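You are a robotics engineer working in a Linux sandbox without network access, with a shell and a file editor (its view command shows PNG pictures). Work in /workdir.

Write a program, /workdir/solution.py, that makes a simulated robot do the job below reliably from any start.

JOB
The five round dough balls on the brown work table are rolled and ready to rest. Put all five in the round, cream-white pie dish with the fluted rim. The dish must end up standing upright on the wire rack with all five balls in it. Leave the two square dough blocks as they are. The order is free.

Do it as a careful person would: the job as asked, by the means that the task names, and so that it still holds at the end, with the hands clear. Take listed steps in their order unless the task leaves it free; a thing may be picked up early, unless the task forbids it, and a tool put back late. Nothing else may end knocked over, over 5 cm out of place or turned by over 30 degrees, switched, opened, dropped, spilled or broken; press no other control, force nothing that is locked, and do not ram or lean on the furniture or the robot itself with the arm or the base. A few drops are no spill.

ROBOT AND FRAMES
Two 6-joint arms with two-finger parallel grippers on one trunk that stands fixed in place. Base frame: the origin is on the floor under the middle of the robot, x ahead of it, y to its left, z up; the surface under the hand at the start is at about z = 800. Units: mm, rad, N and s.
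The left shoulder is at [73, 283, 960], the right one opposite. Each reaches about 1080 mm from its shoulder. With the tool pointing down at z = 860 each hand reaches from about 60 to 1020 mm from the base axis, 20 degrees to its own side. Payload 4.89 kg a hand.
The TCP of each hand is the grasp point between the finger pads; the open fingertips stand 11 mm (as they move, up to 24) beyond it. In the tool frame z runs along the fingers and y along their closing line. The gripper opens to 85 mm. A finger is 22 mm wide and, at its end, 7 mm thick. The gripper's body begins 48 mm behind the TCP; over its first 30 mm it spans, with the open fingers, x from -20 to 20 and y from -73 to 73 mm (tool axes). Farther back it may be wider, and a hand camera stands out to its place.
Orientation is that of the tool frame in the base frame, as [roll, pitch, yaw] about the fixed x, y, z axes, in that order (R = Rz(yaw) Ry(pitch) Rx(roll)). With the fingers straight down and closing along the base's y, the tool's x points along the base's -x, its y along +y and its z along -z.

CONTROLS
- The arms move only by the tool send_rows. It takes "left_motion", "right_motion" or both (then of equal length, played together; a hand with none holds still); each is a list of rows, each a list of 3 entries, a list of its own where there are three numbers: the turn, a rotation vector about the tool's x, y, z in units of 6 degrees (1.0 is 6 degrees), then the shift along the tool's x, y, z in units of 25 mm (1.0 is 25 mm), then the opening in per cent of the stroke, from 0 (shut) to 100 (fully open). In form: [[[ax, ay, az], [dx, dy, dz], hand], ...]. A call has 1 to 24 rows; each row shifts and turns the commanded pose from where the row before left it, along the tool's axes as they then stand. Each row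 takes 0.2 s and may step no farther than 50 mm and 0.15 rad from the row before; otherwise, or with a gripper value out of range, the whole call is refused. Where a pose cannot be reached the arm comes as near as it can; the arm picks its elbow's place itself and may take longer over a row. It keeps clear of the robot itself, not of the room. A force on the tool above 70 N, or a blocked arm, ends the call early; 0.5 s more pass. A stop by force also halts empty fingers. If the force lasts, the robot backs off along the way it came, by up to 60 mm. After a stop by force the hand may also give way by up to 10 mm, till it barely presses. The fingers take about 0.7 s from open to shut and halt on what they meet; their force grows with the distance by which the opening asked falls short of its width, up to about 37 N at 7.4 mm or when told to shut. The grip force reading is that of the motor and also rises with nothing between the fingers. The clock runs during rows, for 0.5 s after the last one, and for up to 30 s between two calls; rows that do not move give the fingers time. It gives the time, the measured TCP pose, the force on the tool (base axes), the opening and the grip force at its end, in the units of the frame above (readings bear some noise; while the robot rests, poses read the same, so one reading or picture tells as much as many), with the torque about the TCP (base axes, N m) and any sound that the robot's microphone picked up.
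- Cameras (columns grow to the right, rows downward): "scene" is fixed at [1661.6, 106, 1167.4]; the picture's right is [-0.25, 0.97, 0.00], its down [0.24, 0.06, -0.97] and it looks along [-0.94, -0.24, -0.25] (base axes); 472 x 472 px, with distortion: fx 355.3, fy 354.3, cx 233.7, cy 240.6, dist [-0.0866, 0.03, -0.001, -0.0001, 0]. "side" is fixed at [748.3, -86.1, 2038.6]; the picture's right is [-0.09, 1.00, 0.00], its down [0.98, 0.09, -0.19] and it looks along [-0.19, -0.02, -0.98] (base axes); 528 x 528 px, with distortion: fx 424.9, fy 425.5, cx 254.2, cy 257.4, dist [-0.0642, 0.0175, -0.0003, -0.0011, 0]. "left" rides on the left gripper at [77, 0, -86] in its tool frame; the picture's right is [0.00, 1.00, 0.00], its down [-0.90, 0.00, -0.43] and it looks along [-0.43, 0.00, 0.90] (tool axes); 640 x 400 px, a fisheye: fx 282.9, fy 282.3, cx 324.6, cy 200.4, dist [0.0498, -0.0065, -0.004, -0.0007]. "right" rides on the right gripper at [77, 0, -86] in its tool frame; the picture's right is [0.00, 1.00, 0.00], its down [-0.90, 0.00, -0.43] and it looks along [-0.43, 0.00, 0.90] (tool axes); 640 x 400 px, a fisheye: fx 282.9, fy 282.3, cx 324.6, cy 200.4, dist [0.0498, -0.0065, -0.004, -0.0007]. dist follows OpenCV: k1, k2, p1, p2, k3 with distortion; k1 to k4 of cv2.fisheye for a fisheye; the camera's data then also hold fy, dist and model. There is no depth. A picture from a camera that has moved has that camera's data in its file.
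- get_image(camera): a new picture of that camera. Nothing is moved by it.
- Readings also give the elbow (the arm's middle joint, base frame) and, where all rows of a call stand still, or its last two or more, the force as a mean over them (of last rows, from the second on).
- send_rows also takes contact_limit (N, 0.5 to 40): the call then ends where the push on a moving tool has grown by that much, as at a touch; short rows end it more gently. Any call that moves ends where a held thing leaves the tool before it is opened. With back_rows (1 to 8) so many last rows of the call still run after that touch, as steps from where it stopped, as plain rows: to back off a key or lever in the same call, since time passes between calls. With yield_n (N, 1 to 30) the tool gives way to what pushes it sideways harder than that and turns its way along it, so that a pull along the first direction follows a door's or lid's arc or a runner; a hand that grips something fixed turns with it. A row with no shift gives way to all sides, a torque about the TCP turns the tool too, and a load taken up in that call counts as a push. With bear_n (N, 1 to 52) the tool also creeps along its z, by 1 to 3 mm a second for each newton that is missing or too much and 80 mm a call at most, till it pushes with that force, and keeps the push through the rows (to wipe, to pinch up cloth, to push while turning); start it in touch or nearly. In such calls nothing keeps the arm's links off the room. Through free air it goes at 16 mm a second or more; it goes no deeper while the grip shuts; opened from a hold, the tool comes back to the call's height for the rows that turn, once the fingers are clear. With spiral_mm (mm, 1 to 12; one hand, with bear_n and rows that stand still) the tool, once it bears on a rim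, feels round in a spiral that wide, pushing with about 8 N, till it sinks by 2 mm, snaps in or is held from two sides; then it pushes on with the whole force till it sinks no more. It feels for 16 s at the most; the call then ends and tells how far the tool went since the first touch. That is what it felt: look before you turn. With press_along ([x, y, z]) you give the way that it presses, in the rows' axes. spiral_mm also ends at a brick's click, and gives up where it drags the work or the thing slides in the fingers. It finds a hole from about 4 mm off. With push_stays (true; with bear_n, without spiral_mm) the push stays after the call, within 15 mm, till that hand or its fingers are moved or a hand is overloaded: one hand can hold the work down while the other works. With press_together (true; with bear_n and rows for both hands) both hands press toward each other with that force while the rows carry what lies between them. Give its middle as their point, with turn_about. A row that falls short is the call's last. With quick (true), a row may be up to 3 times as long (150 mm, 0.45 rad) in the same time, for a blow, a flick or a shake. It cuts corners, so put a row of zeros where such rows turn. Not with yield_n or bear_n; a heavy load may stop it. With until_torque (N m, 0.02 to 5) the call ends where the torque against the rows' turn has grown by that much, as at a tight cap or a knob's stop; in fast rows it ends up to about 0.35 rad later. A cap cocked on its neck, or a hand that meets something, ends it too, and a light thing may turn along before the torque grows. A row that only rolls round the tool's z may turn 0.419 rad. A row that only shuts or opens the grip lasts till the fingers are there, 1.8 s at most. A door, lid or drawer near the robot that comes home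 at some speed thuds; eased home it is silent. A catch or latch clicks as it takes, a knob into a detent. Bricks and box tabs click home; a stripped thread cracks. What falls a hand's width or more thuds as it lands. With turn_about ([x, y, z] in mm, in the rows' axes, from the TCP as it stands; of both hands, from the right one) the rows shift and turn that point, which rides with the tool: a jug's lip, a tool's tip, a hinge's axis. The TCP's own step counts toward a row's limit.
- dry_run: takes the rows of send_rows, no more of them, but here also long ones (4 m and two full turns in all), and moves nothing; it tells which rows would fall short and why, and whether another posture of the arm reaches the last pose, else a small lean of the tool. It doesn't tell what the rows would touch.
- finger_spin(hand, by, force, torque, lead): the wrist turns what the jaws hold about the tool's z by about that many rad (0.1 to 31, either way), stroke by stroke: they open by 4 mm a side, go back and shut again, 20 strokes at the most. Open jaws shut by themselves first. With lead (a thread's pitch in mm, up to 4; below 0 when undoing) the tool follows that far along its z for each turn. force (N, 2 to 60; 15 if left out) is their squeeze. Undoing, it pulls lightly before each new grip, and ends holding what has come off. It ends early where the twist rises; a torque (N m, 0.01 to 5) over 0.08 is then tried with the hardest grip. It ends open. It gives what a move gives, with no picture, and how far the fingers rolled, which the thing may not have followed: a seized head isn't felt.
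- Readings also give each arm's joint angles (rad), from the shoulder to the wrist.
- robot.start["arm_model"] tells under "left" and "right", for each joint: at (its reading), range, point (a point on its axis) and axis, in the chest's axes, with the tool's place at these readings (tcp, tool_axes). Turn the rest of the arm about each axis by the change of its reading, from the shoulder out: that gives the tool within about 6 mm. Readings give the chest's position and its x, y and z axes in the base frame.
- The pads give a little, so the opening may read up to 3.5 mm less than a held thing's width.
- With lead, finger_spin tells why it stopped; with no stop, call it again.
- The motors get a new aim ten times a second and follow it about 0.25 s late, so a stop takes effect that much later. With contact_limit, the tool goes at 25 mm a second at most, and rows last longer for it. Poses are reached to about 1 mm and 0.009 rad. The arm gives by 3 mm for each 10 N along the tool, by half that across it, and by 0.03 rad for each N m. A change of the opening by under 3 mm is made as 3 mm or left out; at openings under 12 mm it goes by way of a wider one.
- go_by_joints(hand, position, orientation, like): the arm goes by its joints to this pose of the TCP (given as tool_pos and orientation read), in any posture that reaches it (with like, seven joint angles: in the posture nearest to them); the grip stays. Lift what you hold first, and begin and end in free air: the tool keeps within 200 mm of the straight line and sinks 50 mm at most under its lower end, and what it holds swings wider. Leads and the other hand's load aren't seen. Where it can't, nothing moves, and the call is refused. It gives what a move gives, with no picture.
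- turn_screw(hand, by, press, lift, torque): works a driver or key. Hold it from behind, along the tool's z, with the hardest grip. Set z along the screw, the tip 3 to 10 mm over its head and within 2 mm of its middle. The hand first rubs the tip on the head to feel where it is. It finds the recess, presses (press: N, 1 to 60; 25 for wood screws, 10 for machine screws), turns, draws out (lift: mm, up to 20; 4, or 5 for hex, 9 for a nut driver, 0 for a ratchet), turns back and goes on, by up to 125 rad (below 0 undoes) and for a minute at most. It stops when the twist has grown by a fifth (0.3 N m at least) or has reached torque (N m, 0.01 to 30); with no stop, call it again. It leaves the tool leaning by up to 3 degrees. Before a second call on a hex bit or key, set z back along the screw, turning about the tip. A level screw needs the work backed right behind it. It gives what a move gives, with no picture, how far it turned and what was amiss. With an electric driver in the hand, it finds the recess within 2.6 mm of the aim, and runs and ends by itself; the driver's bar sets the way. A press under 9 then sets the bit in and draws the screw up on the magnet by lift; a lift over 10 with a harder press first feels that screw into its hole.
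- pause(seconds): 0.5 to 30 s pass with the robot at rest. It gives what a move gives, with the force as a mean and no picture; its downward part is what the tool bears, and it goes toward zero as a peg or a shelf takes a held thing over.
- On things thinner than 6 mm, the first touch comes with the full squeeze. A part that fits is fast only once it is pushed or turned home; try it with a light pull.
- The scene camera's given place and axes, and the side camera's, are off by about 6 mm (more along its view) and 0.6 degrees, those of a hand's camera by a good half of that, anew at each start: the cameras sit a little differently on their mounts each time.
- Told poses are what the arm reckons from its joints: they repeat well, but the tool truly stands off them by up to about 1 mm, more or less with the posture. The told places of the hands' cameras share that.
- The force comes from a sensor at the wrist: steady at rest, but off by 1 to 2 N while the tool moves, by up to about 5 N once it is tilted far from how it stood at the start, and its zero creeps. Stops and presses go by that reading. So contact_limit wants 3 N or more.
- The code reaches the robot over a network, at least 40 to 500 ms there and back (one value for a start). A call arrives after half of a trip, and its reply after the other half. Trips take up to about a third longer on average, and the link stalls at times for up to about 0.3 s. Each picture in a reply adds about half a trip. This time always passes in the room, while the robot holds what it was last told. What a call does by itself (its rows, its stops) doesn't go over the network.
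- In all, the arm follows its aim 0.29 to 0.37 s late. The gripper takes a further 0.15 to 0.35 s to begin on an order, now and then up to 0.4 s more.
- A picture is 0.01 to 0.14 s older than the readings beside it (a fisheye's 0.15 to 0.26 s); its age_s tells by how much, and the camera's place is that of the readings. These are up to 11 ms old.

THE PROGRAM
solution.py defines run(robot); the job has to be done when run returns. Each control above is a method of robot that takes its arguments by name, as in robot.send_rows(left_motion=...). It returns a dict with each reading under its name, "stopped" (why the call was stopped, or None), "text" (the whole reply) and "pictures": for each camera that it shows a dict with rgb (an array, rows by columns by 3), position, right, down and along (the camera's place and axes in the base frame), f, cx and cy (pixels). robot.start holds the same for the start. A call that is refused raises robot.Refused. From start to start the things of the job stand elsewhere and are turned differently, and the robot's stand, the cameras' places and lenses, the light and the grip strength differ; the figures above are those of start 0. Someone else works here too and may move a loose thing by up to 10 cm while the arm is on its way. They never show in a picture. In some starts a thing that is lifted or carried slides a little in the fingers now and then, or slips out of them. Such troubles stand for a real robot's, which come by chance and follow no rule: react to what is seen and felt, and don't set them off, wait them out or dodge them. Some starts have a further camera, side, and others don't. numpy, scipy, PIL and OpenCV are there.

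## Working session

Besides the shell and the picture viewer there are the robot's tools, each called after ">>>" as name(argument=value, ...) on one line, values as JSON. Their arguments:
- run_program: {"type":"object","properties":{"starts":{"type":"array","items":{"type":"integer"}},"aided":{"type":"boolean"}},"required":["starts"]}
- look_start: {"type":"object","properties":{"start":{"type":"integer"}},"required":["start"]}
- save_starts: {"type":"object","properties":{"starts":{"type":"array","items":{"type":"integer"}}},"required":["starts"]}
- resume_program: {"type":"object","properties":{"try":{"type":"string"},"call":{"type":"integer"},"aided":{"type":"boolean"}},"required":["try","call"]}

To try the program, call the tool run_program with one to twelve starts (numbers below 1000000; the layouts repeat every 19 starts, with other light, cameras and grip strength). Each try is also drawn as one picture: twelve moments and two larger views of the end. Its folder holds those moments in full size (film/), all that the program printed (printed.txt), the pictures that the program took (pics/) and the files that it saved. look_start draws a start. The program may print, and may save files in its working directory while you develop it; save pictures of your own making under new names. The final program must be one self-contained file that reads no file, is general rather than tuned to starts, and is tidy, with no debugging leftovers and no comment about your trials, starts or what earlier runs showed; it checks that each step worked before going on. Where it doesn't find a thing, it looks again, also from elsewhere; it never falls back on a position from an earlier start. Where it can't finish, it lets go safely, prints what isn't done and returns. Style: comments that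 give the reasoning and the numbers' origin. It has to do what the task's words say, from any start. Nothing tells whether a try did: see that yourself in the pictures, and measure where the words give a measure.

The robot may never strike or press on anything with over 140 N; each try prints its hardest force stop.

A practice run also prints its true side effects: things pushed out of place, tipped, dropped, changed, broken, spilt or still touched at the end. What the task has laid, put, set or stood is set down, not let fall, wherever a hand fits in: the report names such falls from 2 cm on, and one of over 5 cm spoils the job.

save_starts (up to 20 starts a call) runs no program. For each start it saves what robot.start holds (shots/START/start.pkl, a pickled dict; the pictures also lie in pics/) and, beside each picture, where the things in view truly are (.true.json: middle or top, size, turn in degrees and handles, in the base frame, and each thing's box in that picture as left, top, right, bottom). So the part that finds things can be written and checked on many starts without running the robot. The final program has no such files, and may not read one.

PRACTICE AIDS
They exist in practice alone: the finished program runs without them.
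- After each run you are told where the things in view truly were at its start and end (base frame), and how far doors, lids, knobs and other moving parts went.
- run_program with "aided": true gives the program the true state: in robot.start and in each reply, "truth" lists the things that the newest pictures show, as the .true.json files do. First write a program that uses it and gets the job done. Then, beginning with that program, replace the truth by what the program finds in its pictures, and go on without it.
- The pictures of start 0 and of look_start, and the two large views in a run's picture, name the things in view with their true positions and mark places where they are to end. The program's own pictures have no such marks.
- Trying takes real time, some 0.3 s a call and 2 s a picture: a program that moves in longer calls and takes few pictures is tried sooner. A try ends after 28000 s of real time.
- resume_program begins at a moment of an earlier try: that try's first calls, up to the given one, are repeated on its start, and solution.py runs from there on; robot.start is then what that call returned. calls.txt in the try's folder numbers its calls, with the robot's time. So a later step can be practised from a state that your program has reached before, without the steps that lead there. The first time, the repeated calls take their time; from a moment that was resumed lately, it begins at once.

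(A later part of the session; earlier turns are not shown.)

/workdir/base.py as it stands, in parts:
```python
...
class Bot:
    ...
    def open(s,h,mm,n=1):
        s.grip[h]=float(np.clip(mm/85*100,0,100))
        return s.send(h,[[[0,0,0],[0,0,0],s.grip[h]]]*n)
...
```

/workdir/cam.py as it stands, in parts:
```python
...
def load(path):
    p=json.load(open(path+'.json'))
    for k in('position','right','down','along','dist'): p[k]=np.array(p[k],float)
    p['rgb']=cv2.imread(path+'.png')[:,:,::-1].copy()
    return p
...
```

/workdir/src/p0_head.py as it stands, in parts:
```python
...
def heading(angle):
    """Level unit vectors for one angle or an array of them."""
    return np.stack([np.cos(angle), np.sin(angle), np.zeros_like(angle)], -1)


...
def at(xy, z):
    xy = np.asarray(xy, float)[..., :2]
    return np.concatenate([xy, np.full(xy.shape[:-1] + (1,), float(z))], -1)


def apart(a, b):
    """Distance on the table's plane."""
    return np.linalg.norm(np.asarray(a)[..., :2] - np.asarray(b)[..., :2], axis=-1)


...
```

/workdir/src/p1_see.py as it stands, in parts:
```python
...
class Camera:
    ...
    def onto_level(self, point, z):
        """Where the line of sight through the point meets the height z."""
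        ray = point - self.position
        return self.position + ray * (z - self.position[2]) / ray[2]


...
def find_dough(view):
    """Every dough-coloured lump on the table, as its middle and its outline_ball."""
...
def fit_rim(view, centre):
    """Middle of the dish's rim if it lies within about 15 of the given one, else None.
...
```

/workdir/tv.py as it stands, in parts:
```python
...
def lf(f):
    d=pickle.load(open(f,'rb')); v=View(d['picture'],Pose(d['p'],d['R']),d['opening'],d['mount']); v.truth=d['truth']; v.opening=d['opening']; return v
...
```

```bash
cd /workdir && cat src/p4_job.py src/debug.py; cat summ.py
```

```text
# ---------------------------------------------------------------- the job

def overhead(x, y, z, lean=0):
    return Pose(np.array([x, y, z], float), leaning(0.0, np.radians(lean)))


# A hand camera has a free view from 15 degrees behind it to 35 ahead, and far to either side.
TABLE_VIEWS = [overhead(400, 40, 1240), overhead(560, 60, 1200), overhead(340, -100, 1240),
               overhead(460, 130, 1100), overhead(700, -200, 1200), overhead(760, 40, 1100, 15)]
RACK_VIEWS = [overhead(640, -290, 1240, 3), overhead(740, -240, 1220, 8), overhead(560, -380, 1260),
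              overhead(700, -60, 1200, 10)]
# Above the right arm's work, with the forearm over everything on the counter to the left.
LEFT_REST = overhead(330, 300, 1240)
CLEAR_Z = 900.0          # from this height on, empty fingers pass over all that they work with
DISH_LIFT = 38.0         # clears the rack and the blocks, with 4 of sag


class Job:
    def __init__(self, robot):
        self.arms = Arms(robot)
        self.table = Table()

    def travel(self, **goals):
        """Bring empty hands to their goals, first rising clear if they are low."""
        aim = self.arms.aim
        low = {hand: raised(aim[hand], CLEAR_Z - aim[hand].p[2]) for hand in goals if aim[hand].p[2] < CLEAR_Z - 15}
        if low:
            self.arms.move(speed=120, **low)
        self.arms.move(**goals)

    def see_dish(self, view):
        """The middle of the dish's foot as this view shows it, or None."""
        table = self.table
        rim = find_dish(view, (TABLE_Z if table.dish is None else table.dish[2]) + DISH_HEIGHT)
        if rim is None:
            return None
        level = table.level(rim, DISH_FOOT)
        print("      dish", np.round(rim, 1), np.round(view.onto_level(rim, level + DISH_HEIGHT), 1))
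        return at(view.onto_level(rim, level + DISH_HEIGHT), level)

    def see_dough(self, view):
        """Bring the balls and blocks up to date with a view; gives the balls that it shows."""
        table = self.table
        balls, others = find_dough(view)
        balls = [ball._replace(centre=view.onto_level(ball.centre, table.support(ball.centre) + BALL_MIDDLE))
                 for ball in balls if ball.centre[1] > -520]

        def remains(point, fresh):
            """Not seen anew, but hidden or still showing as dough; otherwise it has been moved."""
            showing = view.sample(view.seen, point[None])[0] < 0.99 or view.sample(view.dough, point[None])[0] > 0
            return showing and all(apart(point, other) > 35 for other in fresh)

        table.balls = balls + [old for old in table.balls if remains(old.centre, [new.centre for new in balls])]
        table.blocks = [block for block in others + [old for old in table.blocks if remains(old, others)]
                        if not table.in_dish(block) and all(apart(block, ball.centre) > 35 for ball in table.balls)]
        return balls

    def survey(self):
        """Look from one place after another until the dish and all five balls are found."""
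        table = self.table
        views = list(TABLE_VIEWS)
        if table.dish is not None and not self.loose_balls():
            views.insert(0, overhead(table.dish[0] - 60, table.dish[1], 1130))
        table.balls, dish = [], None
        self.arms.opening["right"] = STROKE
        for pose in views:
            self.travel(right=pose)
            view = self.arms.look("right")
            if dish is None:
                dish = self.see_dish(view)
                table.dish = table.dish if dish is None else dish
            self.see_dough(view)
            if dish is not None and len(table.balls) >= BALLS:
                return
        raise Setback("the dish is not to be seen" if dish is None else f"only {len(table.balls)} balls are to be seen")

    def loose_balls(self):
        return [ball for ball in self.table.balls if not self.table.in_dish(ball.centre)]

    def locate_rack(self):
        """A rack that is partly out of sight can fit wrongly, so two views have to agree."""
        found = [] if self.table.rack is None else [self.table.rack]
        self.arms.opening["right"] = STROKE
        for pose in RACK_VIEWS:
            self.travel(right=pose)
            rack = find_rack(self.arms.look("right"))
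            print("      rack", rack and (np.round(rack.xy, 1), round(np.degrees(rack.yaw))))
            if rack is not None:
                if any(apart(rack.xy, other.xy) < 15 and abs(np.sin(rack.yaw - other.yaw)) < 0.1 for other in found):
                    self.table.rack = rack
                    return
                found.append(rack)
        raise Setback("the rack is not to be seen")

    def approach(self, ball):
        """Hover over the ball, following it if it has been moved; gives it as seen from there."""
        arms, table = self.arms, self.table
        for _ in range(4):
            lean, pose = plan_pick(table, ball)
            arms.opening["right"] = min(ball.width + BALL_PLAY, STROKE)
            self.travel(right=backed(pose, 85))
            expected = ball.centre
            near = [seen for seen in self.see_dough(arms.look("right"))
                    if apart(seen.centre, expected) < 125 and not table.in_dish(seen.centre)]
            if not near:
                raise Setback("a ball is no longer where it was")
            ball = min(near, key=lambda seen: apart(seen.centre, expected))
            if apart(ball.centre, expected) < 12:
                return ball, lean, around_ball(ball.centre, pose.R)
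        raise Setback("a ball doesn't stay in one place")

    def fetch(self, ball):
        """Take one ball from the table and set it down in the dish."""
        arms, table = self.arms, self.table
        ball, lean, pose = self.approach(ball)
        # Planned before the ball is in the hand, where every second lets it creep down.
        spot, R = plan_place(table, ball, lean)
        arms.move(right=pose, speed=90)
        close = outline_ball(arms.look("right"), ball.centre)
        if close is None or np.linalg.norm(close.centre - ball.centre) > 7:
            raise Setback("the ball isn't between the fingers")
        print("      close", np.round(ball.centre, 1), np.round(close.centre - ball.centre, 1), round(close.width, 1), round(ball.width, 1))
        arms.grip(right=ball.width - BALL_SQUEEZE)
        table.balls = [other for other in table.balls if other is not ball]
        hold = pose.R.T @ (ball.centre - pose.p)

        def checked_view():
            view = arms.look("right")
            if not holds_ball(view, view.tool.p + view.tool.R @ hold, arms.gap("right")):
                raise Setback("the ball isn't in the hand")
            return view

        try:
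            # Just high enough to pass over the rim and other balls after sinking 8 in the fingers.
            lift = table.dish[2] + DISH_FLOOR + BALL_TOP + 10 + BALL_MIDDLE - ball.centre[2]
            arms.move(right=raised(pose, lift), speed=110)
            checked_view()
            for _ in range(3):
                goal = around_ball(spot, R)
                arms.move(right=Pose(at(goal.p, pose.p[2] + lift), R), speed=170)
                dish = self.see_dish(checked_view())
                if dish is None:
                    raise Setback("the dish is no longer under the ball")
                shift, table.dish = dish - table.dish, dish
                if np.linalg.norm(shift) < 10:
                    arms.move(right=Pose(goal.p + shift, R), speed=80)
                    break
                table.balls = [other._replace(centre=other.centre + shift) if table.in_dish(other.centre + shift)
                               and apart(other.centre, dish - shift) < DISH_FOOT else other for other in table.balls]
                spot, R = plan_place(table, ball, lean)
            else:
                raise Setback("the dish doesn't stay in one place")
        except Setback:
            view = arms.look("right")
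            if holds_ball(view, view.tool.p + view.tool.R @ hold, arms.gap("right")):
                arms.try_move(right=Pose(at(pose.p, max(arms.aim["right"].p[2], pose.p[2] + lift)), pose.R), speed=170)
                arms.try_move(right=pose, speed=80)
            raise
        finally:
            arms.grip(right=ball.width + BALL_RELEASE)
        table.balls.append(ball._replace(centre=spot))

    def grasp_dish(self, side, leans):
        """Close both hands on the dish's wall; gives the upward force that each hand reads unloaded."""
        arms, table = self.arms, self.table
        arms.opening.update(left=WALL_OPENING, right=WALL_OPENING)
        poses = grips(table.dish, side, leans)
        self.travel(**{hand: raised(pose, 85) for hand, pose in poses.items()})
        # Each hand goes by its own camera, whose errors it shares.
        seen = {hand: self.see_dish(arms.look(hand)) for hand in HANDS}
        if all(dish is None for dish in seen.values()) or any(
                dish is not None and apart(dish, table.dish) > 12 for dish in seen.values()):
            raise Setback("the dish is no longer where it was")
        poses = {hand: on_wall(hand, table.dish if seen[hand] is None else seen[hand], side, leans[hand])
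                 for hand in HANDS}
        arms.move(speed=100, **{hand: backed(pose, 42) for hand, pose in poses.items()})
        arms.move(speed=35, guards={"contact_limit": 8}, **poses)
        unloaded = {hand: arms.force(hand)[2] for hand in HANDS}
        arms.grip(left=0, right=0)
        return unloaded

    def check_dish_held(self):
        """The wall reads 5 to 8 between the jaws; shut jaws read 0."""
        if not all(2.5 < self.arms.gap(hand) < 14 for hand in HANDS):
            raise Setback("a hand hasn't got the dish's wall")

    def release_dish(self, unloaded):
        """Lower the dish until whatever is under it bears it, then open and draw back along the wall."""
        arms = self.arms
        for _ in range(20):
            load = {hand: unloaded[hand] - arms.force(hand)[2] for hand in HANDS}
            if sum(load.values()) < 2.5 or arms.try_move(
                    **{hand: raised(arms.aim[hand], -3 * (load[hand] > -2)) for hand in HANDS}):
                break
        arms.grip(left=WALL_OPENING, right=WALL_OPENING)
        arms.take_aim()

    def carry_dish(self):
        """Carry the dish level between both hands and stand it on the rack."""
        arms, table = self.arms, self.table
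        leans, side, spot, last_side = plan_carry(table)
        print("      plan", {h: round(np.degrees(v)) for h, v in leans.items()}, round(least_reach(grips(table.dish, side, leans))), round(least_reach(grips(spot, last_side, leans))), np.round(spot), np.round(np.degrees([side, last_side])))
        if least_reach(grips(spot, last_side, leans)) < 0:
            raise Setback("the rack is out of reach of both hands")
        route = plan_route(table, spot)
        try:
            unloaded = self.grasp_dish(side, leans)
            try:
                self.check_dish_held()
                lift = TABLE_Z + DISH_LIFT - table.dish[2]
                arms.move(speed=40, **{hand: raised(arms.aim[hand], lift) for hand in HANDS})
                self.check_dish_held()
                if sum(unloaded[hand] - arms.force(hand)[2] for hand in HANDS) < 8:
                    raise Setback("the dish hasn't come up")
                start = dict(arms.aim)

                def way(share):
                    R = turn("z", share * (last_side - side))
                    return {hand: Pose(route(share) + R @ (pose.p - table.dish), R @ pose.R)
                            for hand, pose in start.items()}

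                stopped = arms.follow(way, 100)
                if stopped:
                    raise Setback(f"the carry was stopped: {stopped}")
                self.check_dish_held()
                table.dish = spot
                for hand in HANDS:
                    arms.look(hand)
            finally:
                self.release_dish(unloaded)
        finally:
            arms.try_move(speed=60, **{hand: backed(arms.aim[hand], 60) for hand in HANDS})
            arms.try_move(**{hand: raised(backed(arms.aim[hand], 50), 90) for hand in HANDS})
            self.travel(left=LEFT_REST)

    def run(self):
        table = self.table
        self.travel(left=LEFT_REST)
        self.locate_rack()
        for _ in range(14):
            try:
                self.survey()
                if self.loose_balls():
                    self.fetch(min(self.loose_balls(), key=lambda ball: apart(ball.centre, table.dish)))
                elif table.within_rack(table.dish) < DISH_FOOT - 15:
                    self.locate_rack()
                    self.carry_dish()
                else:
                    print("Done")
                    return
            except Setback as setback:
                print("SETBACK", setback)
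        print("NOT DONE")


def run(robot):
    Job(robot).run()


class _Spy:
    """Practice only: logs calls and the truth."""
    def __init__(s, r):
        s.r, s.start, s.Refused, s.known, s.job, s.n = r, r.start, r.Refused, {}, None, 0
        s.note(r.start)
    def note(s, rep):
        for t in rep.get('truth', []):
            if 'centre' not in t or t['name'] not in ('dough ball', 'dough block', 'pie dish', 'cooling rack'): continue
            k = s.known.setdefault(t['name'], [])
            c = np.array(t['centre'])
            if not k or min(np.linalg.norm(c - o) for o in k) > 2.5:
                k.append(c); print('      truth', t['name'], t['centre'], t.get('yaw'), t.get('tilt'))
    def send_rows(s, **kw):
        rep = s.r.send_rows(**kw); s.n += 1
        f = lambda v, d=0: ' '.join(f'{x:.{d}f}' for x in v)
        print(f"   [{s.n}] t={rep['clock']:.1f}", *[f"{h[0].upper()} n{len(kw[h+'_motion'])} p({f(rep[h+'_tool_pos'],1)}) F({f(rep[h+'_force'],1)}) T({f(rep[h+'_wrist_torque'],2)}) o{rep[h+'_opening']} g{rep[h+'_grasp_force']}" for h in HANDS if h+'_motion' in kw], 'STOP '+str(rep['stopped']) if rep['stopped'] else '')
        if rep['stopped']: print('      text:', rep['text'][:400].replace('\n', ' | '))
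        s.note(rep); return rep
    def get_image(s, **kw):
        rep = s.r.get_image(**kw); s.n += 1
        a = s.job.arms; h = kw['camera']
        if h in HANDS:
            p = a.pose(h)
            print(f'   [{s.n}] pic', h, 'aim err', np.round(p.p - a.aim[h].p, 1), round(Rotation.from_matrix(p.R.T @ a.aim[h].R).magnitude(), 4))
            import pickle
            pickle.dump(dict(picture=rep['pictures'][h], p=p.p, R=p.R, opening=a.gap(h), mount=a.mount[h], truth=rep.get('truth')), open(f'view{s.n:03d}_{h}.pkl', 'wb'))
        s.note(rep); return rep
    def pause(s, **kw):
        rep = s.r.pause(**kw); s.n += 1; return rep


def run(robot):
    spy = _Spy(robot)
    spy.job = Job(spy)
    spy.job.run()
import json,glob,pickle,sys
import numpy as np
from PIL import Image
def truth(s):
    T={}
    for f in glob.glob(f'shots/{s}/pics/*.true.json'):
        for t in json.load(open(f))['things']:
            k=(t['name'],tuple(t.get('centre',t.get('top'))))
            T[k]=t
    return list(T.values())
if __name__=='__main__':
  for s in map(int,sys.argv[1:]):
    d=pickle.load(open(f'shots/{s}/start.pkl','rb'))
    print('==',s,d['left_tool_pos'],d['right_tool_pos'],d['chest position'],{c:(p['rgb'].shape[:2],np.round(p['position']).tolist()) for c,p in d['pictures'].items() if c in('scene','side')})
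    for t in sorted(truth(s),key=lambda t:t['name']):
        if 'centre' in t:
            if t['name']=='dough ball':
                c=np.array(t['corners']);r=np.linalg.norm(c[:,:2]-t['centre'][:2],axis=1).mean()
                print('  ',t['name'],t['centre'],'r',round(r,1),t['top_z'])
            else: print('  ',t['name'],t['centre'],t.get('size'),t.get('yaw'))
```

```bash
cd /workdir && ls runs && ls runs/009_start7 | head -30 && head -80 runs/009_start7/printed.txt | cut -c1-200
```

```text
002_start0
003_start0
004_start1
004_start10
004_start11
004_start12
004_start2
004_start3
004_start4
004_start5
004_start6
004_start7
004_start8
004_start9
006_start0
007_start0
007_start1
008_start0
009_start1
009_start15
009_start16
009_start2
009_start3
009_start4
009_start5
009_start6
009_start7
009_start8
calls.txt
film
film.png
pics
printed.txt
solution.py
view003_right.pkl
view005_right.pkl
view007_right.pkl
view009_right.pkl
view011_right.pkl
view014_right.pkl
view016_right.pkl
view021_right.pkl
view023_right.pkl
view025_right.pkl
view028_right.pkl
view030_right.pkl
view035_right.pkl
view037_right.pkl
view039_right.pkl
view042_right.pkl
view044_right.pkl
view049_right.pkl
view051_right.pkl
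view053_right.pkl
view056_right.pkl
view058_right.pkl
view063_right.pkl
view065_right.pkl
      truth dough ball [653.0, 5.0, 820.0] None None
      truth dough ball [647.0, 83.0, 820.0] None None
      truth dough ball [666.0, 215.0, 818.0] None None
      truth dough ball [627.0, 329.0, 819.0] None None
      truth dough ball [463.0, 304.0, 819.0] None None
      truth pie dish [441.0, 20.0, 822.0] -94.0 0
      truth dough block [522.0, -219.0, 811.0] None None
      truth dough block [468.0, -222.0, 811.0] None None
      truth cooling rack [898.0, -228.0, 809.0] 22.0 0
   [1] t=3.9 L n11 p(329.8 299.7 1240.0) F(-0.2 0.4 -0.3) T(-0.07 -0.03 -0.04) o85.3 g0.0 
   [2] t=7.0 R n10 p(640.6 -289.8 1239.9) F(-0.2 0.5 0.5) T(-0.04 -0.02 -0.03) o85.3 g0.0 
   [3] pic right aim err [ 0.6  0.2 -0.1] 0.0041
      rack (array([ 899. , -228.3]), 23)
   [4] t=9.8 R n4 p(739.9 -239.6 1219.7) F(-0.2 0.3 0.3) T(-0.03 -0.04 0.01) o85.3 g0.0 
   [5] pic right aim err [-0.1  0.4 -0.3] 0.0009
      rack (array([ 899. , -228.3]), 23)
   [6] t=14.9 R n16 p(399.7 40.7 1239.9) F(-0.2 -0.5 0.7) T(0.09 -0.03 0.00) o85.3 g0.1 
   [7] pic right aim err [-0.3  0.7 -0.1] 0.0026
      dish [440.6  19.2 852.9] [442.6  18.9 845. ]
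   [8] t=20.0 R n15 p(653.1 3.5 909.5) F(-0.1 0.4 0.1) T(-0.04 -0.02 -0.01) o73.3 g0.0 
   [9] pic right aim err [ 0.3 -0.3 -0.5] 0.0056
   [10] t=23.4 R n8 p(653.0 3.7 824.4) F(-0.1 0.2 0.4) T(-0.02 -0.01 -0.02) o73.3 g0.0 
   [11] pic right aim err [ 0.4  0.2 -0.6] 0.0046
      close [652.6   3.5 819. ] [-0.7 -0.8 -0.8] 56.1 56.5
   [12] t=26.4 R n4 p(653.0 3.8 824.6) F(-0.3 0.5 0.8) T(-0.04 -0.02 -0.02) o49.7 g0.5 
   [13] t=28.2 R n4 p(652.5 3.4 882.5) F(-0.3 0.0 -1.1) T(0.02 -0.03 -0.02) o49.1 g0.1 
      truth dough ball [653.0, 4.0, 874.0] None None
   [14] pic right aim err [-0.1 -0.1 -0.5] 0.0046
   [15] t=32.0 R n10 p(442.3 18.7 882.7) F(0.0 0.1 -0.8) T(0.01 0.01 -0.01) o49.1 g0.2 
      truth dough ball [443.0, 19.0, 872.0] None None
   [16] pic right aim err [-0.3 -0.2 -0.3] 0.0051
      dish [440.7  18.2 845. ] [440.7  18.2 845. ]
   [17] t=34.8 R n5 p(440.9 18.0 832.8) F(-0.5 0.1 1.5) T(0.01 -0.02 -0.02) o49.7 g0.4 
      truth dough ball [441.0, 19.0, 827.0] None None
   [18] t=37.0 R n4 p(440.8 18.0 831.3) F(-0.5 -0.1 0.5) T(0.02 -0.05 -0.02) o62.4 g0.0 
   [19] t=39.2 R n5 p(440.8 18.3 900.0) F(0.1 -0.4 0.0) T(0.04 0.05 -0.01) o85.3 g0.0 
   [20] t=42.6 R n12 p(400.2 40.0 1239.8) F(0.3 0.2 0.2) T(-0.02 0.04 0.01) o85.3 g0.0 
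   [21] pic right aim err [ 0.2  0.  -0.2] 0.0061
      dish [440.8  18.6 853. ] [442.8  18.2 845. ]
   [22] t=47.7 R n15 p(647.0 78.2 909.5) F(-0.2 -0.3 0.5) T(0.03 -0.02 -0.01) o73.3 g0.1 
   [23] pic right aim err [-0.4 -0.3 -0.5] 0.0033
   [24] t=51.1 R n8 p(646.5 81.5 825.0) F(0.0 -0.1 0.2) T(0.02 0.02 -0.01) o73.3 g0.0 
   [25] pic right aim err [-0.4  0.4  0. ] 0.0033
      close [646.9  81.1 819. ] [-0.8 -0.3 -0.6] 57.6 57.7
   [26] t=54.1 R n4 p(646.5 81.5 825.1) F(-0.4 -0.1 0.8) T(0.03 -0.02 -0.01) o49.1 g0.8 
   [27] t=55.9 R n4 p(646.2 80.9 882.7) F(0.1 0.1 -0.7) T(0.00 0.01 -0.01) o49.1 g0.4 
      truth dough ball [647.0, 82.0, 875.0] None None
   [28] pic right aim err [-0.7 -0.2 -0.3] 0.0033
   [29] t=59.1 R n7 p(491.2 58.6 882.3) F(0.2 -0.3 -0.7) T(0.06 0.04 0.00) o49.1 g0.2 
      truth dough ball [492.0, 60.0, 871.0] None None
   [30] pic right aim err [-0.6 -0.8 -0.7] 0.0032
      dish [443.5  21.2 845. ] [443.5  21.2 845. ]
   [31] t=61.9 R n5 p(492.6 62.0 831.9) F(-0.1 0.0 1.8) T(-0.05 -0.05 0.01) o49.1 g0.4 
      truth dough ball [493.0, 63.0, 827.0] None None
   [32] t=64.1 R n4 p(492.4 61.9 832.2) F(-0.1 0.1 0.1) T(-0.02 -0.02 0.00) o64.5 g0.1 
   [33] t=66.2 R n5 p(492.2 61.8 899.6) F(-0.1 -0.1 0.2) T(0.02 -0.01 -0.02) o85.3 g0.1 
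   [34] t=69.9 R n13 p(399.8 39.1 1239.6) F(-0.2 0.1 -0.3) T(-0.02 -0.01 -0.01) o85.3 g0.1 
   [35] pic right aim err [-0.2 -0.9 -0.4] 0.0021
      dish [440.8  19.2 852.8] [442.8  19.  845. ]
   [36] t=74.9 R n15 p(463.2 301.4 909.4) F(0.1 0.1 0.1) T(0.00 0.02 -0.01) o64.5 g0.1 
   [37] pic right aim err [-0.6 -0.2 -0.6] 0.0028
   [38] t=78.4 R n8 p(463.6 301.5 824.8) F(-0.4 0.3 0.5) T(-0.06 -0.03 0.01) o64.5 g0.0 
   [39] pic right aim err [-0.3 -0.5 -0.2] 0.0032
      close [463.9 302.  819. ] [-0.9 -1.5 -1.4] 51.9 52.0
   [40] t=85.7 R n4 p(463.5 301.4 824.0) F(-0.5 -0.1 1.0) T(0.03 -0.02 0.00) o45.5 g0.2 
   [41] t=87.6 R n4 p(463.8 301.5 882.5) F(-0.2 0.3 -0.7) T(-0.05 -0.01 -0.02) o45.2 g0.5 
      truth dough ball [464.0, 303.0, 875.0] None None
   [42] pic right aim err [-0.1 -0.5 -0.5] 0.0015
   [43] t=92.3 R n15 p(394.4 -22.5 882.5) F(-0.3 0.6 -0.5) T(-0.08 -0.02 0.01) o45.2 g0.3 
      truth dough ball [396.0, -21.0, 874.0] None None
   [44] pic right aim err [ 0.7 -0.3 -0.5] 0.0025
      dish [440.6  18.2 845. ] [440.6  18.2 845. ]
   [45] t=95.1 R n5 p(392.2 -23.1 831.8) F(0.1 -0.4 1.0) T(0.04 0.02 0.00) o45.5 g0.8 
      truth dough ball [393.0, -22.0, 826.0] None None
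   [46] t=97.4 R n4 p(392.1 -23.1 831.7) F(-0.2 0.0 0.3) T(0.01 -0.02 0.01) o58.5 g0.1 
   [47] t=99.4 R n5 p(391.9 -23.5 899.7) F(-0.7 0.0 0.0) T(0.01 -0.10 -0.01) o85.3 g0.1 
   [48] t=102.9 R n12 p(399.9 39.6 1239.4) F(-0.3 0.0 -0.5) T(0.01 -0.04 0.00) o85.3 g0.1 
   [49] pic right aim err [-0.1 -0.4 -0.6] 0.003
      dish [440.9  19.2 852.8] [442.9  18.9 845. ]
   [50] t=108.2 R n16 p(666.2 211.2 909.4) F(0.0 0.2 0.3) T(-0.02 0.01 0.02) o65.3 g0.1 
```

```bash
cd /workdir && cat td.py feat.py tv.py sheet.py; grep -h -A1 STOP runs/009*/printed.txt | cut -c1-500 | head -40
```

```text
from tv import *
from multiprocessing import Pool
def one(f):
    v=lf(f); d=[t['centre'] for t in v.truth if t['name']=='pie dish' and 'centre' in t]
    kind='left' if 'left' in f else 'high' if v.tool.p[2]>1050 else 'wall' if v.opening<30 else 'carry' if v.opening<55 and d and apart(d[0],v.tool.p)<90 else 'other'
    if not d:
        r=find_dish(v,845); return f,'nodish',None,r,0
    c=at(d[0],d[0][2]+22.5)
    if kind in('left','wall') and v.opening<15: kind='held'
    rng=np.random.default_rng(1)
    a=fit_rim(v,c+[*rng.normal(0,5,2),0]); b=find_dish(v,c[2])
    e=lambda r:None if r is None else np.r_[(v.onto_level(r,c[2])-c)[:2],r[2]-c[2]]
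    vis=np.mean(v.sample(v.seen,c+127*heading(np.arange(0,6.28,.1)))>.99)
    return f,kind,e(a),e(b),vis
if __name__=='__main__':
    F=sorted(sum([glob.glob(f'runs/{a}*/view*.pkl') for a in sys.argv[1:]],[]))
    X=Pool(2).map(one,F); np.set_printoptions(precision=1,suppress=True,linewidth=150)
    print('false',[(x[0],x[3]) for x in X if x[1]=='nodish' and x[3] is not None][:8])
    for k in('high','carry','wall','left','other'):
        Y=[x for x in X if x[1]==k and x[4]>(.7 if k=='high' else .3)]
        for j in(2,3):
            E=np.array([x[j] for x in Y if x[j] is not None])
            if len(E): print(k,'prior' if j==2 else 'blind',len(E),'of',len(Y),'mean',E.mean(0),'sd',E.std(0),'max',abs(E).max(0))
        if k!='other': print('   miss',[x[0][5:-10] for x in Y if x[2] is None and x[3] is None][:10])
    print('bad',[(x[0][5:-10],x[1],x[3]) for x in X if x[1] not in('nodish','held') and x[3] is not None and np.hypot(*x[3][:2])>9][:12])
from tv import *
from multiprocessing import Pool
def trace(view, guess):
    centre = np.array(guess, float)
    ang=np.radians(np.arange(0, 360, 5)); ways = heading(ang)[:, :2]
    radii = np.arange(8, 46, 0.5)
    for _ in range(3):
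        sight = (centre - view.position) / np.linalg.norm(centre - view.position)
        across = np.cross(sight + [1e-6, 0, 0], UP); across /= np.linalg.norm(across)
        axes = np.array([across, np.cross(sight, across)])
        axes[1] *= np.sqrt(sight[2] ** 2 + BALL_SQUAT ** 2 * (1 - sight[2] ** 2))
        points = centre + (ways[:, None] * radii[:, None]) @ axes
        seen = view.sample(view.seen, points) > 0.99
        dough = view.sample(view.dough, points)
        outside = (ndimage.uniform_filter1d(dough, 3) < 0) & (radii > 16)
        ends = (outside | ~seen).argmax(1); rays = np.arange(len(ways))
        found = outside[rays, ends] & seen[rays, ends] & (dough[rays, np.maximum(ends - 5, 0)] > 0)
        if found.mean() < 0.3: return None
        edge = ways[found] * (radii[ends[found], None] - 0.25)
        middle, radius, residual = fit_circle(edge, np.zeros(2), np.median(radii[ends[found]]))
        centre = centre + middle @ axes
    a=ang[found]; A=np.c_[np.ones(len(a)),np.cos(a),np.sin(a),np.cos(2*a),np.sin(2*a)]
    w=np.ones(len(a))
    for _ in range(5):
        c=np.linalg.solve((A.T*w)@A+np.eye(5)*1,(A.T*w)@residual); r2=residual-A@c; w=1/(1+(r2/2.5)**2)**2
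    return found.mean(),radius,np.hypot(*c[3:]),np.percentile(abs(residual),80),np.percentile(abs(r2),80),np.median(abs(r2)),np.linalg.norm(centre-view.position),np.degrees(np.arccos(-sight[2])),seen[:,50].mean()
def one(f):
    v=lf(f); out=[]
    d=[t['centre'] for t in v.truth if t['name']=='pie dish' and 'centre' in t]
    for t in v.truth:
        if t['name'] in('dough ball','dough block') and t['centre'][2]<850 and apart(t['centre'],v.tool.p)>20:
            r=trace(v,at(t['centre'],max(819,t['centre'][2])))
            if r: out.append((2 if t['name']=='dough block' else int(t['centre'][2]>823),*r))
    return out
if __name__=='__main__':
    F=sorted(glob.glob('runs/009*/view*.pkl'))
    X=np.array(sum(Pool(2).map(one,F),[])); np.save('v/feat.npy',X)
import pickle,glob,sys
exec(open('src/p0_head.py').read()+open('src/p1_see.py').read())
def lv(run,n):
    f=glob.glob(f'runs/{run}/view{int(n):03d}_*.pkl')[0]; return lf(f)
def lf(f):
    d=pickle.load(open(f,'rb')); v=View(d['picture'],Pose(d['p'],d['R']),d['opening'],d['mount']); v.truth=d['truth']; v.opening=d['opening']; return v
def panel(v,t=''):
    im=v.picture['rgb'][:,:,::-1].copy(); cv2.putText(im,t,(5,25),0,.7,(0,255,0),2)
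    f=lambda a,lo,hi:cv2.applyColorMap(np.clip((a-lo)/(hi-lo)*255,0,255).astype(np.uint8),cv2.COLORMAP_TURBO)
    d=f(v.dough,-1,1); d[v.seen<.5]//=2
    return np.hstack([im,d])
if __name__=='__main__':
    ims=[panel(lv(*a.split(':')),a) for a in sys.argv[1:]]
    if len(ims)%2: ims.append(ims[0]*0)
    im=np.vstack([np.hstack(ims[i:i+2]) for i in range(0,len(ims),2)])
    cv2.imwrite('v/a.png',cv2.resize(im,None,fx=.75,fy=.75,interpolation=cv2.INTER_AREA))
import sys,pickle,glob,cv2,numpy as np
run=sys.argv[1]; ims=[]
for n in sys.argv[2:]:
    f=glob.glob(f'runs/{run}/view{int(n):03d}_*.pkl')[0]; d=pickle.load(open(f,'rb'))
    im=d['picture']['rgb'][:,:,::-1].copy(); cv2.putText(im,n,(5,25),0,.8,(0,255,0),2); ims.append(im)
c=3 if len(ims)>4 else 2
while len(ims)%c: ims.append(ims[0]*0)
cv2.imwrite('v/a.png',np.vstack([np.hstack(ims[i:i+c]) for i in range(0,len(ims),c)]))
   [40] t=65.7 R n4 p(462.8 303.0 824.9) F(-0.5 1.1 1.2) T(-0.16 -0.08 0.01) o44.7 g0.0 STOP stopped in row 4 (right hand): the held thing left the tool; the commanded pose is now the measured one
      text: clock: 65.7 | left_tool_pos: [329.7, 299.6, 1239.2] | left_orientation: [-3.141, 0.0, 3.141] | left_force: [-0.6, 0.7, 0.0] | left_mean force: [-0.15, 0.59, -0.14] | left_wrist_torque: [-0.09, -0.09, 0.01] | left_opening: 85.2 | left_grasp_force: 0.0 | left_joint angles: [-0.051, -0.492, 0.0, 1.679, 1.189, 1.571, -0.051] | left_elbow: [-140.1, 402.9, 1334.8] | right_tool_pos: [462.8, 303.0, 824.9] | right_orientation: 
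--
   [40] t=73.3 R n4 p(414.5 254.0 825.0) F(-0.4 0.1 -0.4) T(0.00 -0.05 0.02) o44.9 g0.0 STOP stopped in row 4 (right hand): the held thing left the tool; the commanded pose is now the measured one
      text: clock: 73.3 | left_tool_pos: [329.6, 300.6, 1239.7] | left_orientation: [3.141, 0.0, -3.141] | left_force: [0.1, -0.3, -0.1] | left_mean force: [-0.04, -0.26, -0.17] | left_wrist_torque: [0.04, 0.01, 0.02] | left_opening: 85.1 | left_grasp_force: 0.1 | left_joint angles: [-0.056, -0.492, 0.0, 1.677, 1.187, 1.571, -0.054] | left_elbow: [-140.1, 402.0, 1335.1] | right_tool_pos: [414.5, 254.0, 825.0] | right_orientation: 
--
   [26] t=42.9 R n4 p(696.3 32.0 823.9) F(-0.2 -0.3 0.3) T(0.04 -0.01 0.00) o50.8 g0.0 STOP stopped in row 4 (right hand): the held thing left the tool; the commanded pose is now the measured one
      text: clock: 42.9 | left_tool_pos: [330.0, 300.1, 1239.9] | left_orientation: [-3.142, 0.0, 3.141] | left_force: [0.0, 0.2, 0.3] | left_mean force: [0.04, 0.18, -0.01] | left_wrist_torque: [-0.03, 0.0, -0.02] | left_opening: 85.2 | left_grasp_force: 0.2 | left_joint angles: [-0.054, -0.49, 0.0, 1.677, 1.187, 1.571, -0.054] | left_elbow: [-140.0, 402.0, 1334.8] | right_tool_pos: [696.3, 32.0, 823.9] | right_orientation: [-3.1
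--
   [54] t=97.1 R n4 p(665.6 112.4 825.0) F(-0.6 0.3 -0.4) T(-0.05 -0.08 0.02) o42.7 g0.0 STOP stopped in row 4 (right hand): the held thing left the tool; the commanded pose is now the measured one
      text: clock: 97.1 | left_tool_pos: [330.0, 300.6, 1239.9] | left_orientation: [3.142, 0.0, -3.141] | left_force: [-0.1, 0.2, 0.4] | left_mean force: [-0.21, 0.39, 0.23] | left_wrist_torque: [-0.03, -0.01, 0.0] | left_opening: 85.0 | left_grasp_force: 0.0 | left_joint angles: [-0.056, -0.49, 0.0, 1.677, 1.187, 1.571, -0.056] | left_elbow: [-140.1, 402.2, 1334.9] | right_tool_pos: [665.6, 112.4, 825.0] | right_orientation: [3.
```

```bash
cd /workdir && cat > feat2.py <<'E'
from tv import *
from multiprocessing import Pool
def one(f):
    v=lf(f); out=[]
    T=[t for t in v.truth if t['name'] in('dough ball','dough block') and 'centre' in t]
    L=find_dough(v)
    used=set()
    for m,b in L:
        if not T: k=-1;d=0
        else:
            i=int(np.argmin([apart(t['centre'],m) for t in T])); t=T[i]; d=apart(t['centre'],m)
            k=-1 if d>30 else 2 if t['name']=='dough block' else 3 if t['centre'][2]>850 else int(t['centre'][2]>823)
        rng=np.linalg.norm(m-v.position); sl=np.degrees(np.arccos((v.position[2]-m[2])/rng))
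        out.append((f,k,d,rng,sl,b is not None,*( (b.radius,b.flaw) if b else (0,0)),*m[:2],apart(m,v.tool.p)))
    return out
if __name__=='__main__':
    F=sorted(sum([glob.glob(f'runs/{a}*/view*.pkl') for a in sys.argv[1:]],[]))
    X=sum(Pool(2).map(one,F),[]); pickle.dump(X,open('v/feat2.pkl','wb'))
E
time python3 feat2.py 009 && python3 - <<'E'
import pickle,numpy as np
X=pickle.load(open('/workdir/v/feat2.pkl','rb')); A=np.array([x[1:] for x in X],float)
np.set_printoptions(precision=2,suppress=True,linewidth=160)
for k,n in((0,'loose'),(1,'indish'),(2,'block'),(-1,'other')):
  for lo,hi in((0,130),(130,260),(260,450),(450,600),(600,2000)):
    m=(A[:,0]==k)&(A[:,2]>=lo)&(A[:,2]<hi); g=m&(A[:,4]>0)
    if g.sum(): print(n,lo,hi,'n',m.sum(),'fit',g.sum(),'flaw',np.percentile(A[g,6],[0,5,50,95,100]),'r',np.percentile(A[g,5],[0,5,50,95,100]),'d',np.percentile(A[g,1],[50,95,100]))
    elif m.sum(): print(n,lo,hi,'n',m.sum(),'fit 0')
o=[x for x in X if x[1]==-1]
print(len(o)); 
for x in o[::max(1,len(o)//40)]: print(x[0][5:-10],np.array(x[3:],float))
E
```

```text
loose 0 130 n 52 fit 52 flaw [0.33 0.44 0.6  0.9  1.45] r [24.83 25.31 26.84 29.74 29.89] d [3.45 5.6  6.95]
loose 130 260 n 278 fit 278 flaw [0.2  0.32 0.53 0.86 1.06] r [24.92 25.24 26.   28.63 29.04] d [2.47 6.69 8.25]
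loose 260 450 n 129 fit 129 flaw [0.31 0.36 0.52 0.81 1.04] r [24.41 25.3  26.03 27.27 27.97] d [ 4.04 10.28 15.74]
loose 450 600 n 397 fit 397 flaw [0.26 0.31 0.49 0.8  0.96] r [24.58 24.98 25.81 28.06 29.03] d [ 4.42  7.89 12.12]
loose 600 2000 n 365 fit 365 flaw [0.24 0.3  0.45 0.74 0.98] r [24.17 24.6  25.86 27.68 28.62] d [ 6.02 13.29 17.28]
indish 130 260 n 100 fit 59 flaw [0.26 0.35 0.6  1.96 2.4 ] r [25.15 25.57 28.29 30.04 31.05] d [2.48 5.66 6.41]
indish 260 450 n 150 fit 149 flaw [0.35 0.43 0.72 1.2  1.44] r [25.63 25.91 28.52 30.34 30.81] d [3.29 7.54 8.62]
indish 450 600 n 616 fit 609 flaw [0.3  0.42 0.61 0.91 1.23] r [25.25 25.72 28.17 30.3  31.13] d [ 3.33  7.65 27.16]
indish 600 2000 n 12 fit 9 flaw [0.59 0.6  0.63 1.04 1.13] r [27.35 27.74 28.95 31.11 31.29] d [26.98 29.72 29.73]
block 130 260 n 29 fit 9 flaw [2.34 2.5  3.22 7.98 9.3 ] r [24.27 25.69 29.86 31.69 31.99] d [12.73 18.94 19.96]
block 260 450 n 10 fit 3 flaw [2.72 2.73 2.84 7.32 7.82] r [26.55 26.88 29.91 30.69 30.78] d [12.42 13.34 13.44]
block 450 600 n 45 fit 16 flaw [2.5  2.66 3.   3.91 4.89] r [29.59 29.79 30.75 31.92 31.99] d [3.78 4.62 5.  ]
other 130 260 n 90 fit 11 flaw [0.53 0.58 1.06 4.3  6.89] r [27.81 28.15 30.55 31.81 31.96] d [57.81 65.   65.31]
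other 260 450 n 21 fit 15 flaw [2.56 2.78 3.94 4.6  4.7 ] r [20.34 20.34 20.64 22.34 22.46] d [143.45 164.52 164.68]
other 450 600 n 332 fit 99 flaw [1.25 2.24 4.04 5.49 6.12] r [27.43 27.82 31.25 31.92 31.99] d [202.4  292.81 376.89]
other 600 2000 n 2012 fit 578 flaw [ 0.46  0.75  3.06  6.93 12.41] r [20.08 20.99 26.26 31.57 32.  ] d [740.54 855.43 990.08]
2455
009_start1/view003 [ 508.43    9.26    0.      0.      0.    478.   -270.    163.13]
009_start1/view067 [ 566.99   34.87    1.     31.02    3.32  472.5  -265.06  336.58]
009_start1/view111 [ 754.3    47.94    0.      0.      0.    186.   -656.    577.07]
009_start1/view135 [ 571.95   27.83    1.     31.82    5.37  470.06 -268.97  211.98]
009_start1/view159 [ 726.43   45.91    0.      0.      0.    192.   -620.    539.  ]
009_start1/view183 [ 571.58   27.67    0.      0.      0.    470.   -270.    210.86]
009_start15/view021 [ 649.76   38.29    0.      0.      0.    474.   -332.    379.01]
009_start15/view109 [ 611.29   33.81    0.      0.      0.    518.   -324.    285.07]
009_start15/view149 [ 862.47   57.1     0.      0.      0.   1032.   -800.    683.28]
009_start15/view197 [1019.38   62.63    1.     22.12    0.73 1019.03 -672.53  861.22]
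009_start15/view235 [ 774.64   49.01    0.      0.      0.    166.   -682.    603.34]
009_start16/view101 [ 774.57   49.08    0.      0.      0.    226.   -536.    601.21]
009_start16/view159 [ 747.36   47.26    0.      0.      0.    174.   -642.    565.6 ]
009_start16/view209 [ 772.16   48.97    0.      0.      0.    228.   -536.    599.21]
009_start2/view007 [1037.22   60.83    1.     25.38    6.35  786.49 -739.62  869.94]
009_start2/view061 [1047.87   63.63    0.      0.      0.   1046.   -694.    896.18]
009_start2/view085 [ 957.82   60.94    0.      0.      0.   1002.   -602.    793.69]
009_start2/view109 [1029.69   63.19    0.      0.      0.   1030.   -686.    877.08]
009_start2/view129 [ 712.39   44.83    1.     31.87    5.43  183.77 -600.59  521.13]
009_start2/view151 [ 820.7    55.46    0.      0.      0.   1012.   -764.    637.45]
009_start3/view007 [ 610.13   33.07    0.      0.      0.    428.   -274.    315.14]
009_start3/view051 [ 758.84   47.71    0.      0.      0.    144.   -650.    583.09]
009_start3/view071 [ 542.26   46.79    1.     31.82    5.47  422.13 -265.18  394.95]
009_start3/view089 [1073.62   61.59    0.      0.      0.    942.   -672.    892.25]
009_start3/view109 [ 766.87   52.13    0.      0.      0.    960.   -704.    562.77]
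009_start3/view127 [1047.05   63.2     0.      0.      0.    968.   -742.    894.72]
009_start3/view145 [ 766.14   52.05    1.     26.65    3.74  746.12 -796.05  592.32]
009_start4/view021 [ 618.86   35.65    1.     31.65    3.51  520.63 -267.54  331.12]
009_start4/view071 [ 745.3    47.43    0.      0.      0.    282.   -512.    563.87]
009_start4/view101 [1003.68   62.48    0.      0.      0.   1056.   -630.    848.63]
009_start5/view081 [ 601.62   32.12    1.     31.78    3.48  417.46 -265.42  306.04]
009_start5/view101 [ 938.53   59.91    1.     21.57    0.74  949.54 -606.04  771.64]
009_start5/view125 [ 572.08   34.65    1.     31.37    4.01  464.74 -264.53  336.78]
009_start6/view005 [ 783.44   52.23    0.      0.      0.   1008.   -746.    573.  ]
009_start6/view085 [1075.63   64.09    0.      0.      0.   1012.   -750.    927.56]
009_start6/view111 [ 818.99   54.98    0.      0.      0.   1010.   -750.    629.8 ]
009_start6/view143 [1045.47   63.28    0.      0.      0.   1004.   -718.    893.03]
009_start7/view035 [1186.66   64.36    0.      0.      0.   1012.   -778.   1021.  ]
009_start7/view106 [1043.38   63.22    0.      0.      0.   1016.   -704.    889.26]
009_start8/view035 [1087.48   61.81    1.     28.      3.25  779.47 -798.57  920.67]
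009_start8/view108 [ 797.84   49.99    1.     30.96    2.26  197.68 -706.06  622.26]
real	1m0.998s
user	1m51.587s
sys	0m8.886s
```

```bash
cd /workdir && cat > tprior.py <<'E'
from tv import *
from multiprocessing import Pool
def one(f):
    v=lf(f); d=[t['centre'] for t in v.truth if t['name']=='pie dish' and 'centre' in t]
    if not d: return []
    kind='left' if 'left' in f else 'high' if v.tool.p[2]>1050 else 'wall' if v.opening<30 else 'carry' if v.opening<55 and apart(d[0],v.tool.p)<90 else 'other'
    c=at(d[0],d[0][2]+22.5); rng=np.random.default_rng(len(f)); out=[]
    for off in (15,25,35,50,70,100):
        for k in range(2):
            r=fit_rim(v,c+off*heading(np.array(rng.uniform(0,6.28))))
            out.append((kind,off,-1 if r is None else apart(v.onto_level(r,c[2]),c)))
    return out
if __name__=='__main__':
    F=sorted(glob.glob('runs/009*/view*.pkl'))[::2]
    X=sum(Pool(2).map(one,F),[])
    for k in('high','carry','wall','left','other'):
        for off in (15,25,35,50,70,100):
            e=np.array([x[2] for x in X if x[0]==k and x[1]==off])
            if len(e): print(k,off,len(e),'none',(e<0).sum(),'ok',((e>=0)&(e<8)).sum(),'bad',np.round(e[e>=8]))
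E
time python3 tprior.py; python3 - <<'E'
import json,glob
for t in json.load(open('/workdir/shots/0/pics/000_scene.true.json'))['things']: print({k:v for k,v in t.items() if k not in('corners','box')})
E
```

```text
high 15 386 none 56 ok 324 bad [ 9.  9. 28. 28. 29. 29.]
high 25 386 none 52 ok 333 bad [9.]
high 35 386 none 104 ok 274 bad [14. 11. 10.  8.  9. 29. 31. 28.]
high 50 386 none 222 ok 154 bad [10.  9.  9.  9.  9.  8. 10.  9. 28. 33.]
high 70 386 none 386 ok 0 bad []
high 100 386 none 386 ok 0 bad []
carry 15 58 none 0 ok 58 bad []
carry 25 58 none 33 ok 25 bad []
carry 35 58 none 42 ok 16 bad []
carry 50 58 none 57 ok 1 bad []
carry 70 58 none 58 ok 0 bad []
carry 100 58 none 58 ok 0 bad []
left 15 8 none 0 ok 6 bad [18. 19.]
left 25 8 none 2 ok 4 bad [19. 19.]
left 35 8 none 3 ok 5 bad []
left 50 8 none 8 ok 0 bad []
left 70 8 none 8 ok 0 bad []
left 100 8 none 8 ok 0 bad []
other 15 258 none 230 ok 28 bad []
other 25 258 none 233 ok 25 bad []
other 35 258 none 253 ok 5 bad []
other 50 258 none 258 ok 0 bad []
other 70 258 none 258 ok 0 bad []
other 100 258 none 258 ok 0 bad []
{'name': 'dough ball', 'centre': [603.0, -45.0, 820.0], 'top_z': 840.0}
{'name': 'pie dish', 'top': [377.0, -13.0, 807.0], 'size': [158.0, 158.0], 'yaw': -72.0}
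{'name': 'dough ball', 'centre': [597.0, 33.0, 820.0], 'top_z': 841.0}
{'name': 'dough ball', 'centre': [616.0, 165.0, 818.0], 'top_z': 837.0}
{'name': 'dough ball', 'centre': [577.0, 279.0, 819.0], 'top_z': 838.0}
{'name': 'dough ball', 'centre': [413.0, 254.0, 819.0], 'top_z': 838.0}
{'name': 'pie dish', 'centre': [377.0, -13.0, 822.0], 'size': [252.0, 254.0, 45.0], 'yaw': -72.0, 'tilt': 0, 'foot_top_z': [800.0, 845.0]}
{'name': 'rack', 'top': [877.0, -204.0, 818.0], 'size': [380.0, 240.0], 'yaw': 148.0}
{'name': 'clear bottle', 'centre': [710.0, 570.0, 1164.0], 'size': [66.0, 66.0, 208.0], 'yaw': -90.0, 'tilt': 0, 'foot_top_z': [1060.0, 1268.0]}
{'name': 'dough block', 'centre': [472.0, -269.0, 811.0], 'top_z': 823.0}
{'name': 'dough block', 'centre': [418.0, -272.0, 811.0], 'top_z': 822.0}
{'name': 'baking powder bottle', 'centre': [835.0, 575.0, 1169.0], 'size': [66.0, 66.0, 218.0], 'yaw': 0.0, 'tilt': 0, 'foot_top_z': [1060.0, 1278.0]}
{'name': 'steel dough pan', 'centre': [490.0, 735.0, 1085.0], 'size': [260.0, 320.0, 50.0], 'yaw': -88.0, 'tilt': 0, 'foot_top_z': [1060.0, 1110.0]}
{'name': 'cooling rack', 'centre': [877.0, -204.0, 809.0], 'size': [400.0, 260.0, 18.0], 'yaw': 148.0, 'tilt': 0, 'foot_top_z': [800.0, 818.0]}
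real	0m8.180s
user	0m14.243s
sys	0m1.725s
```

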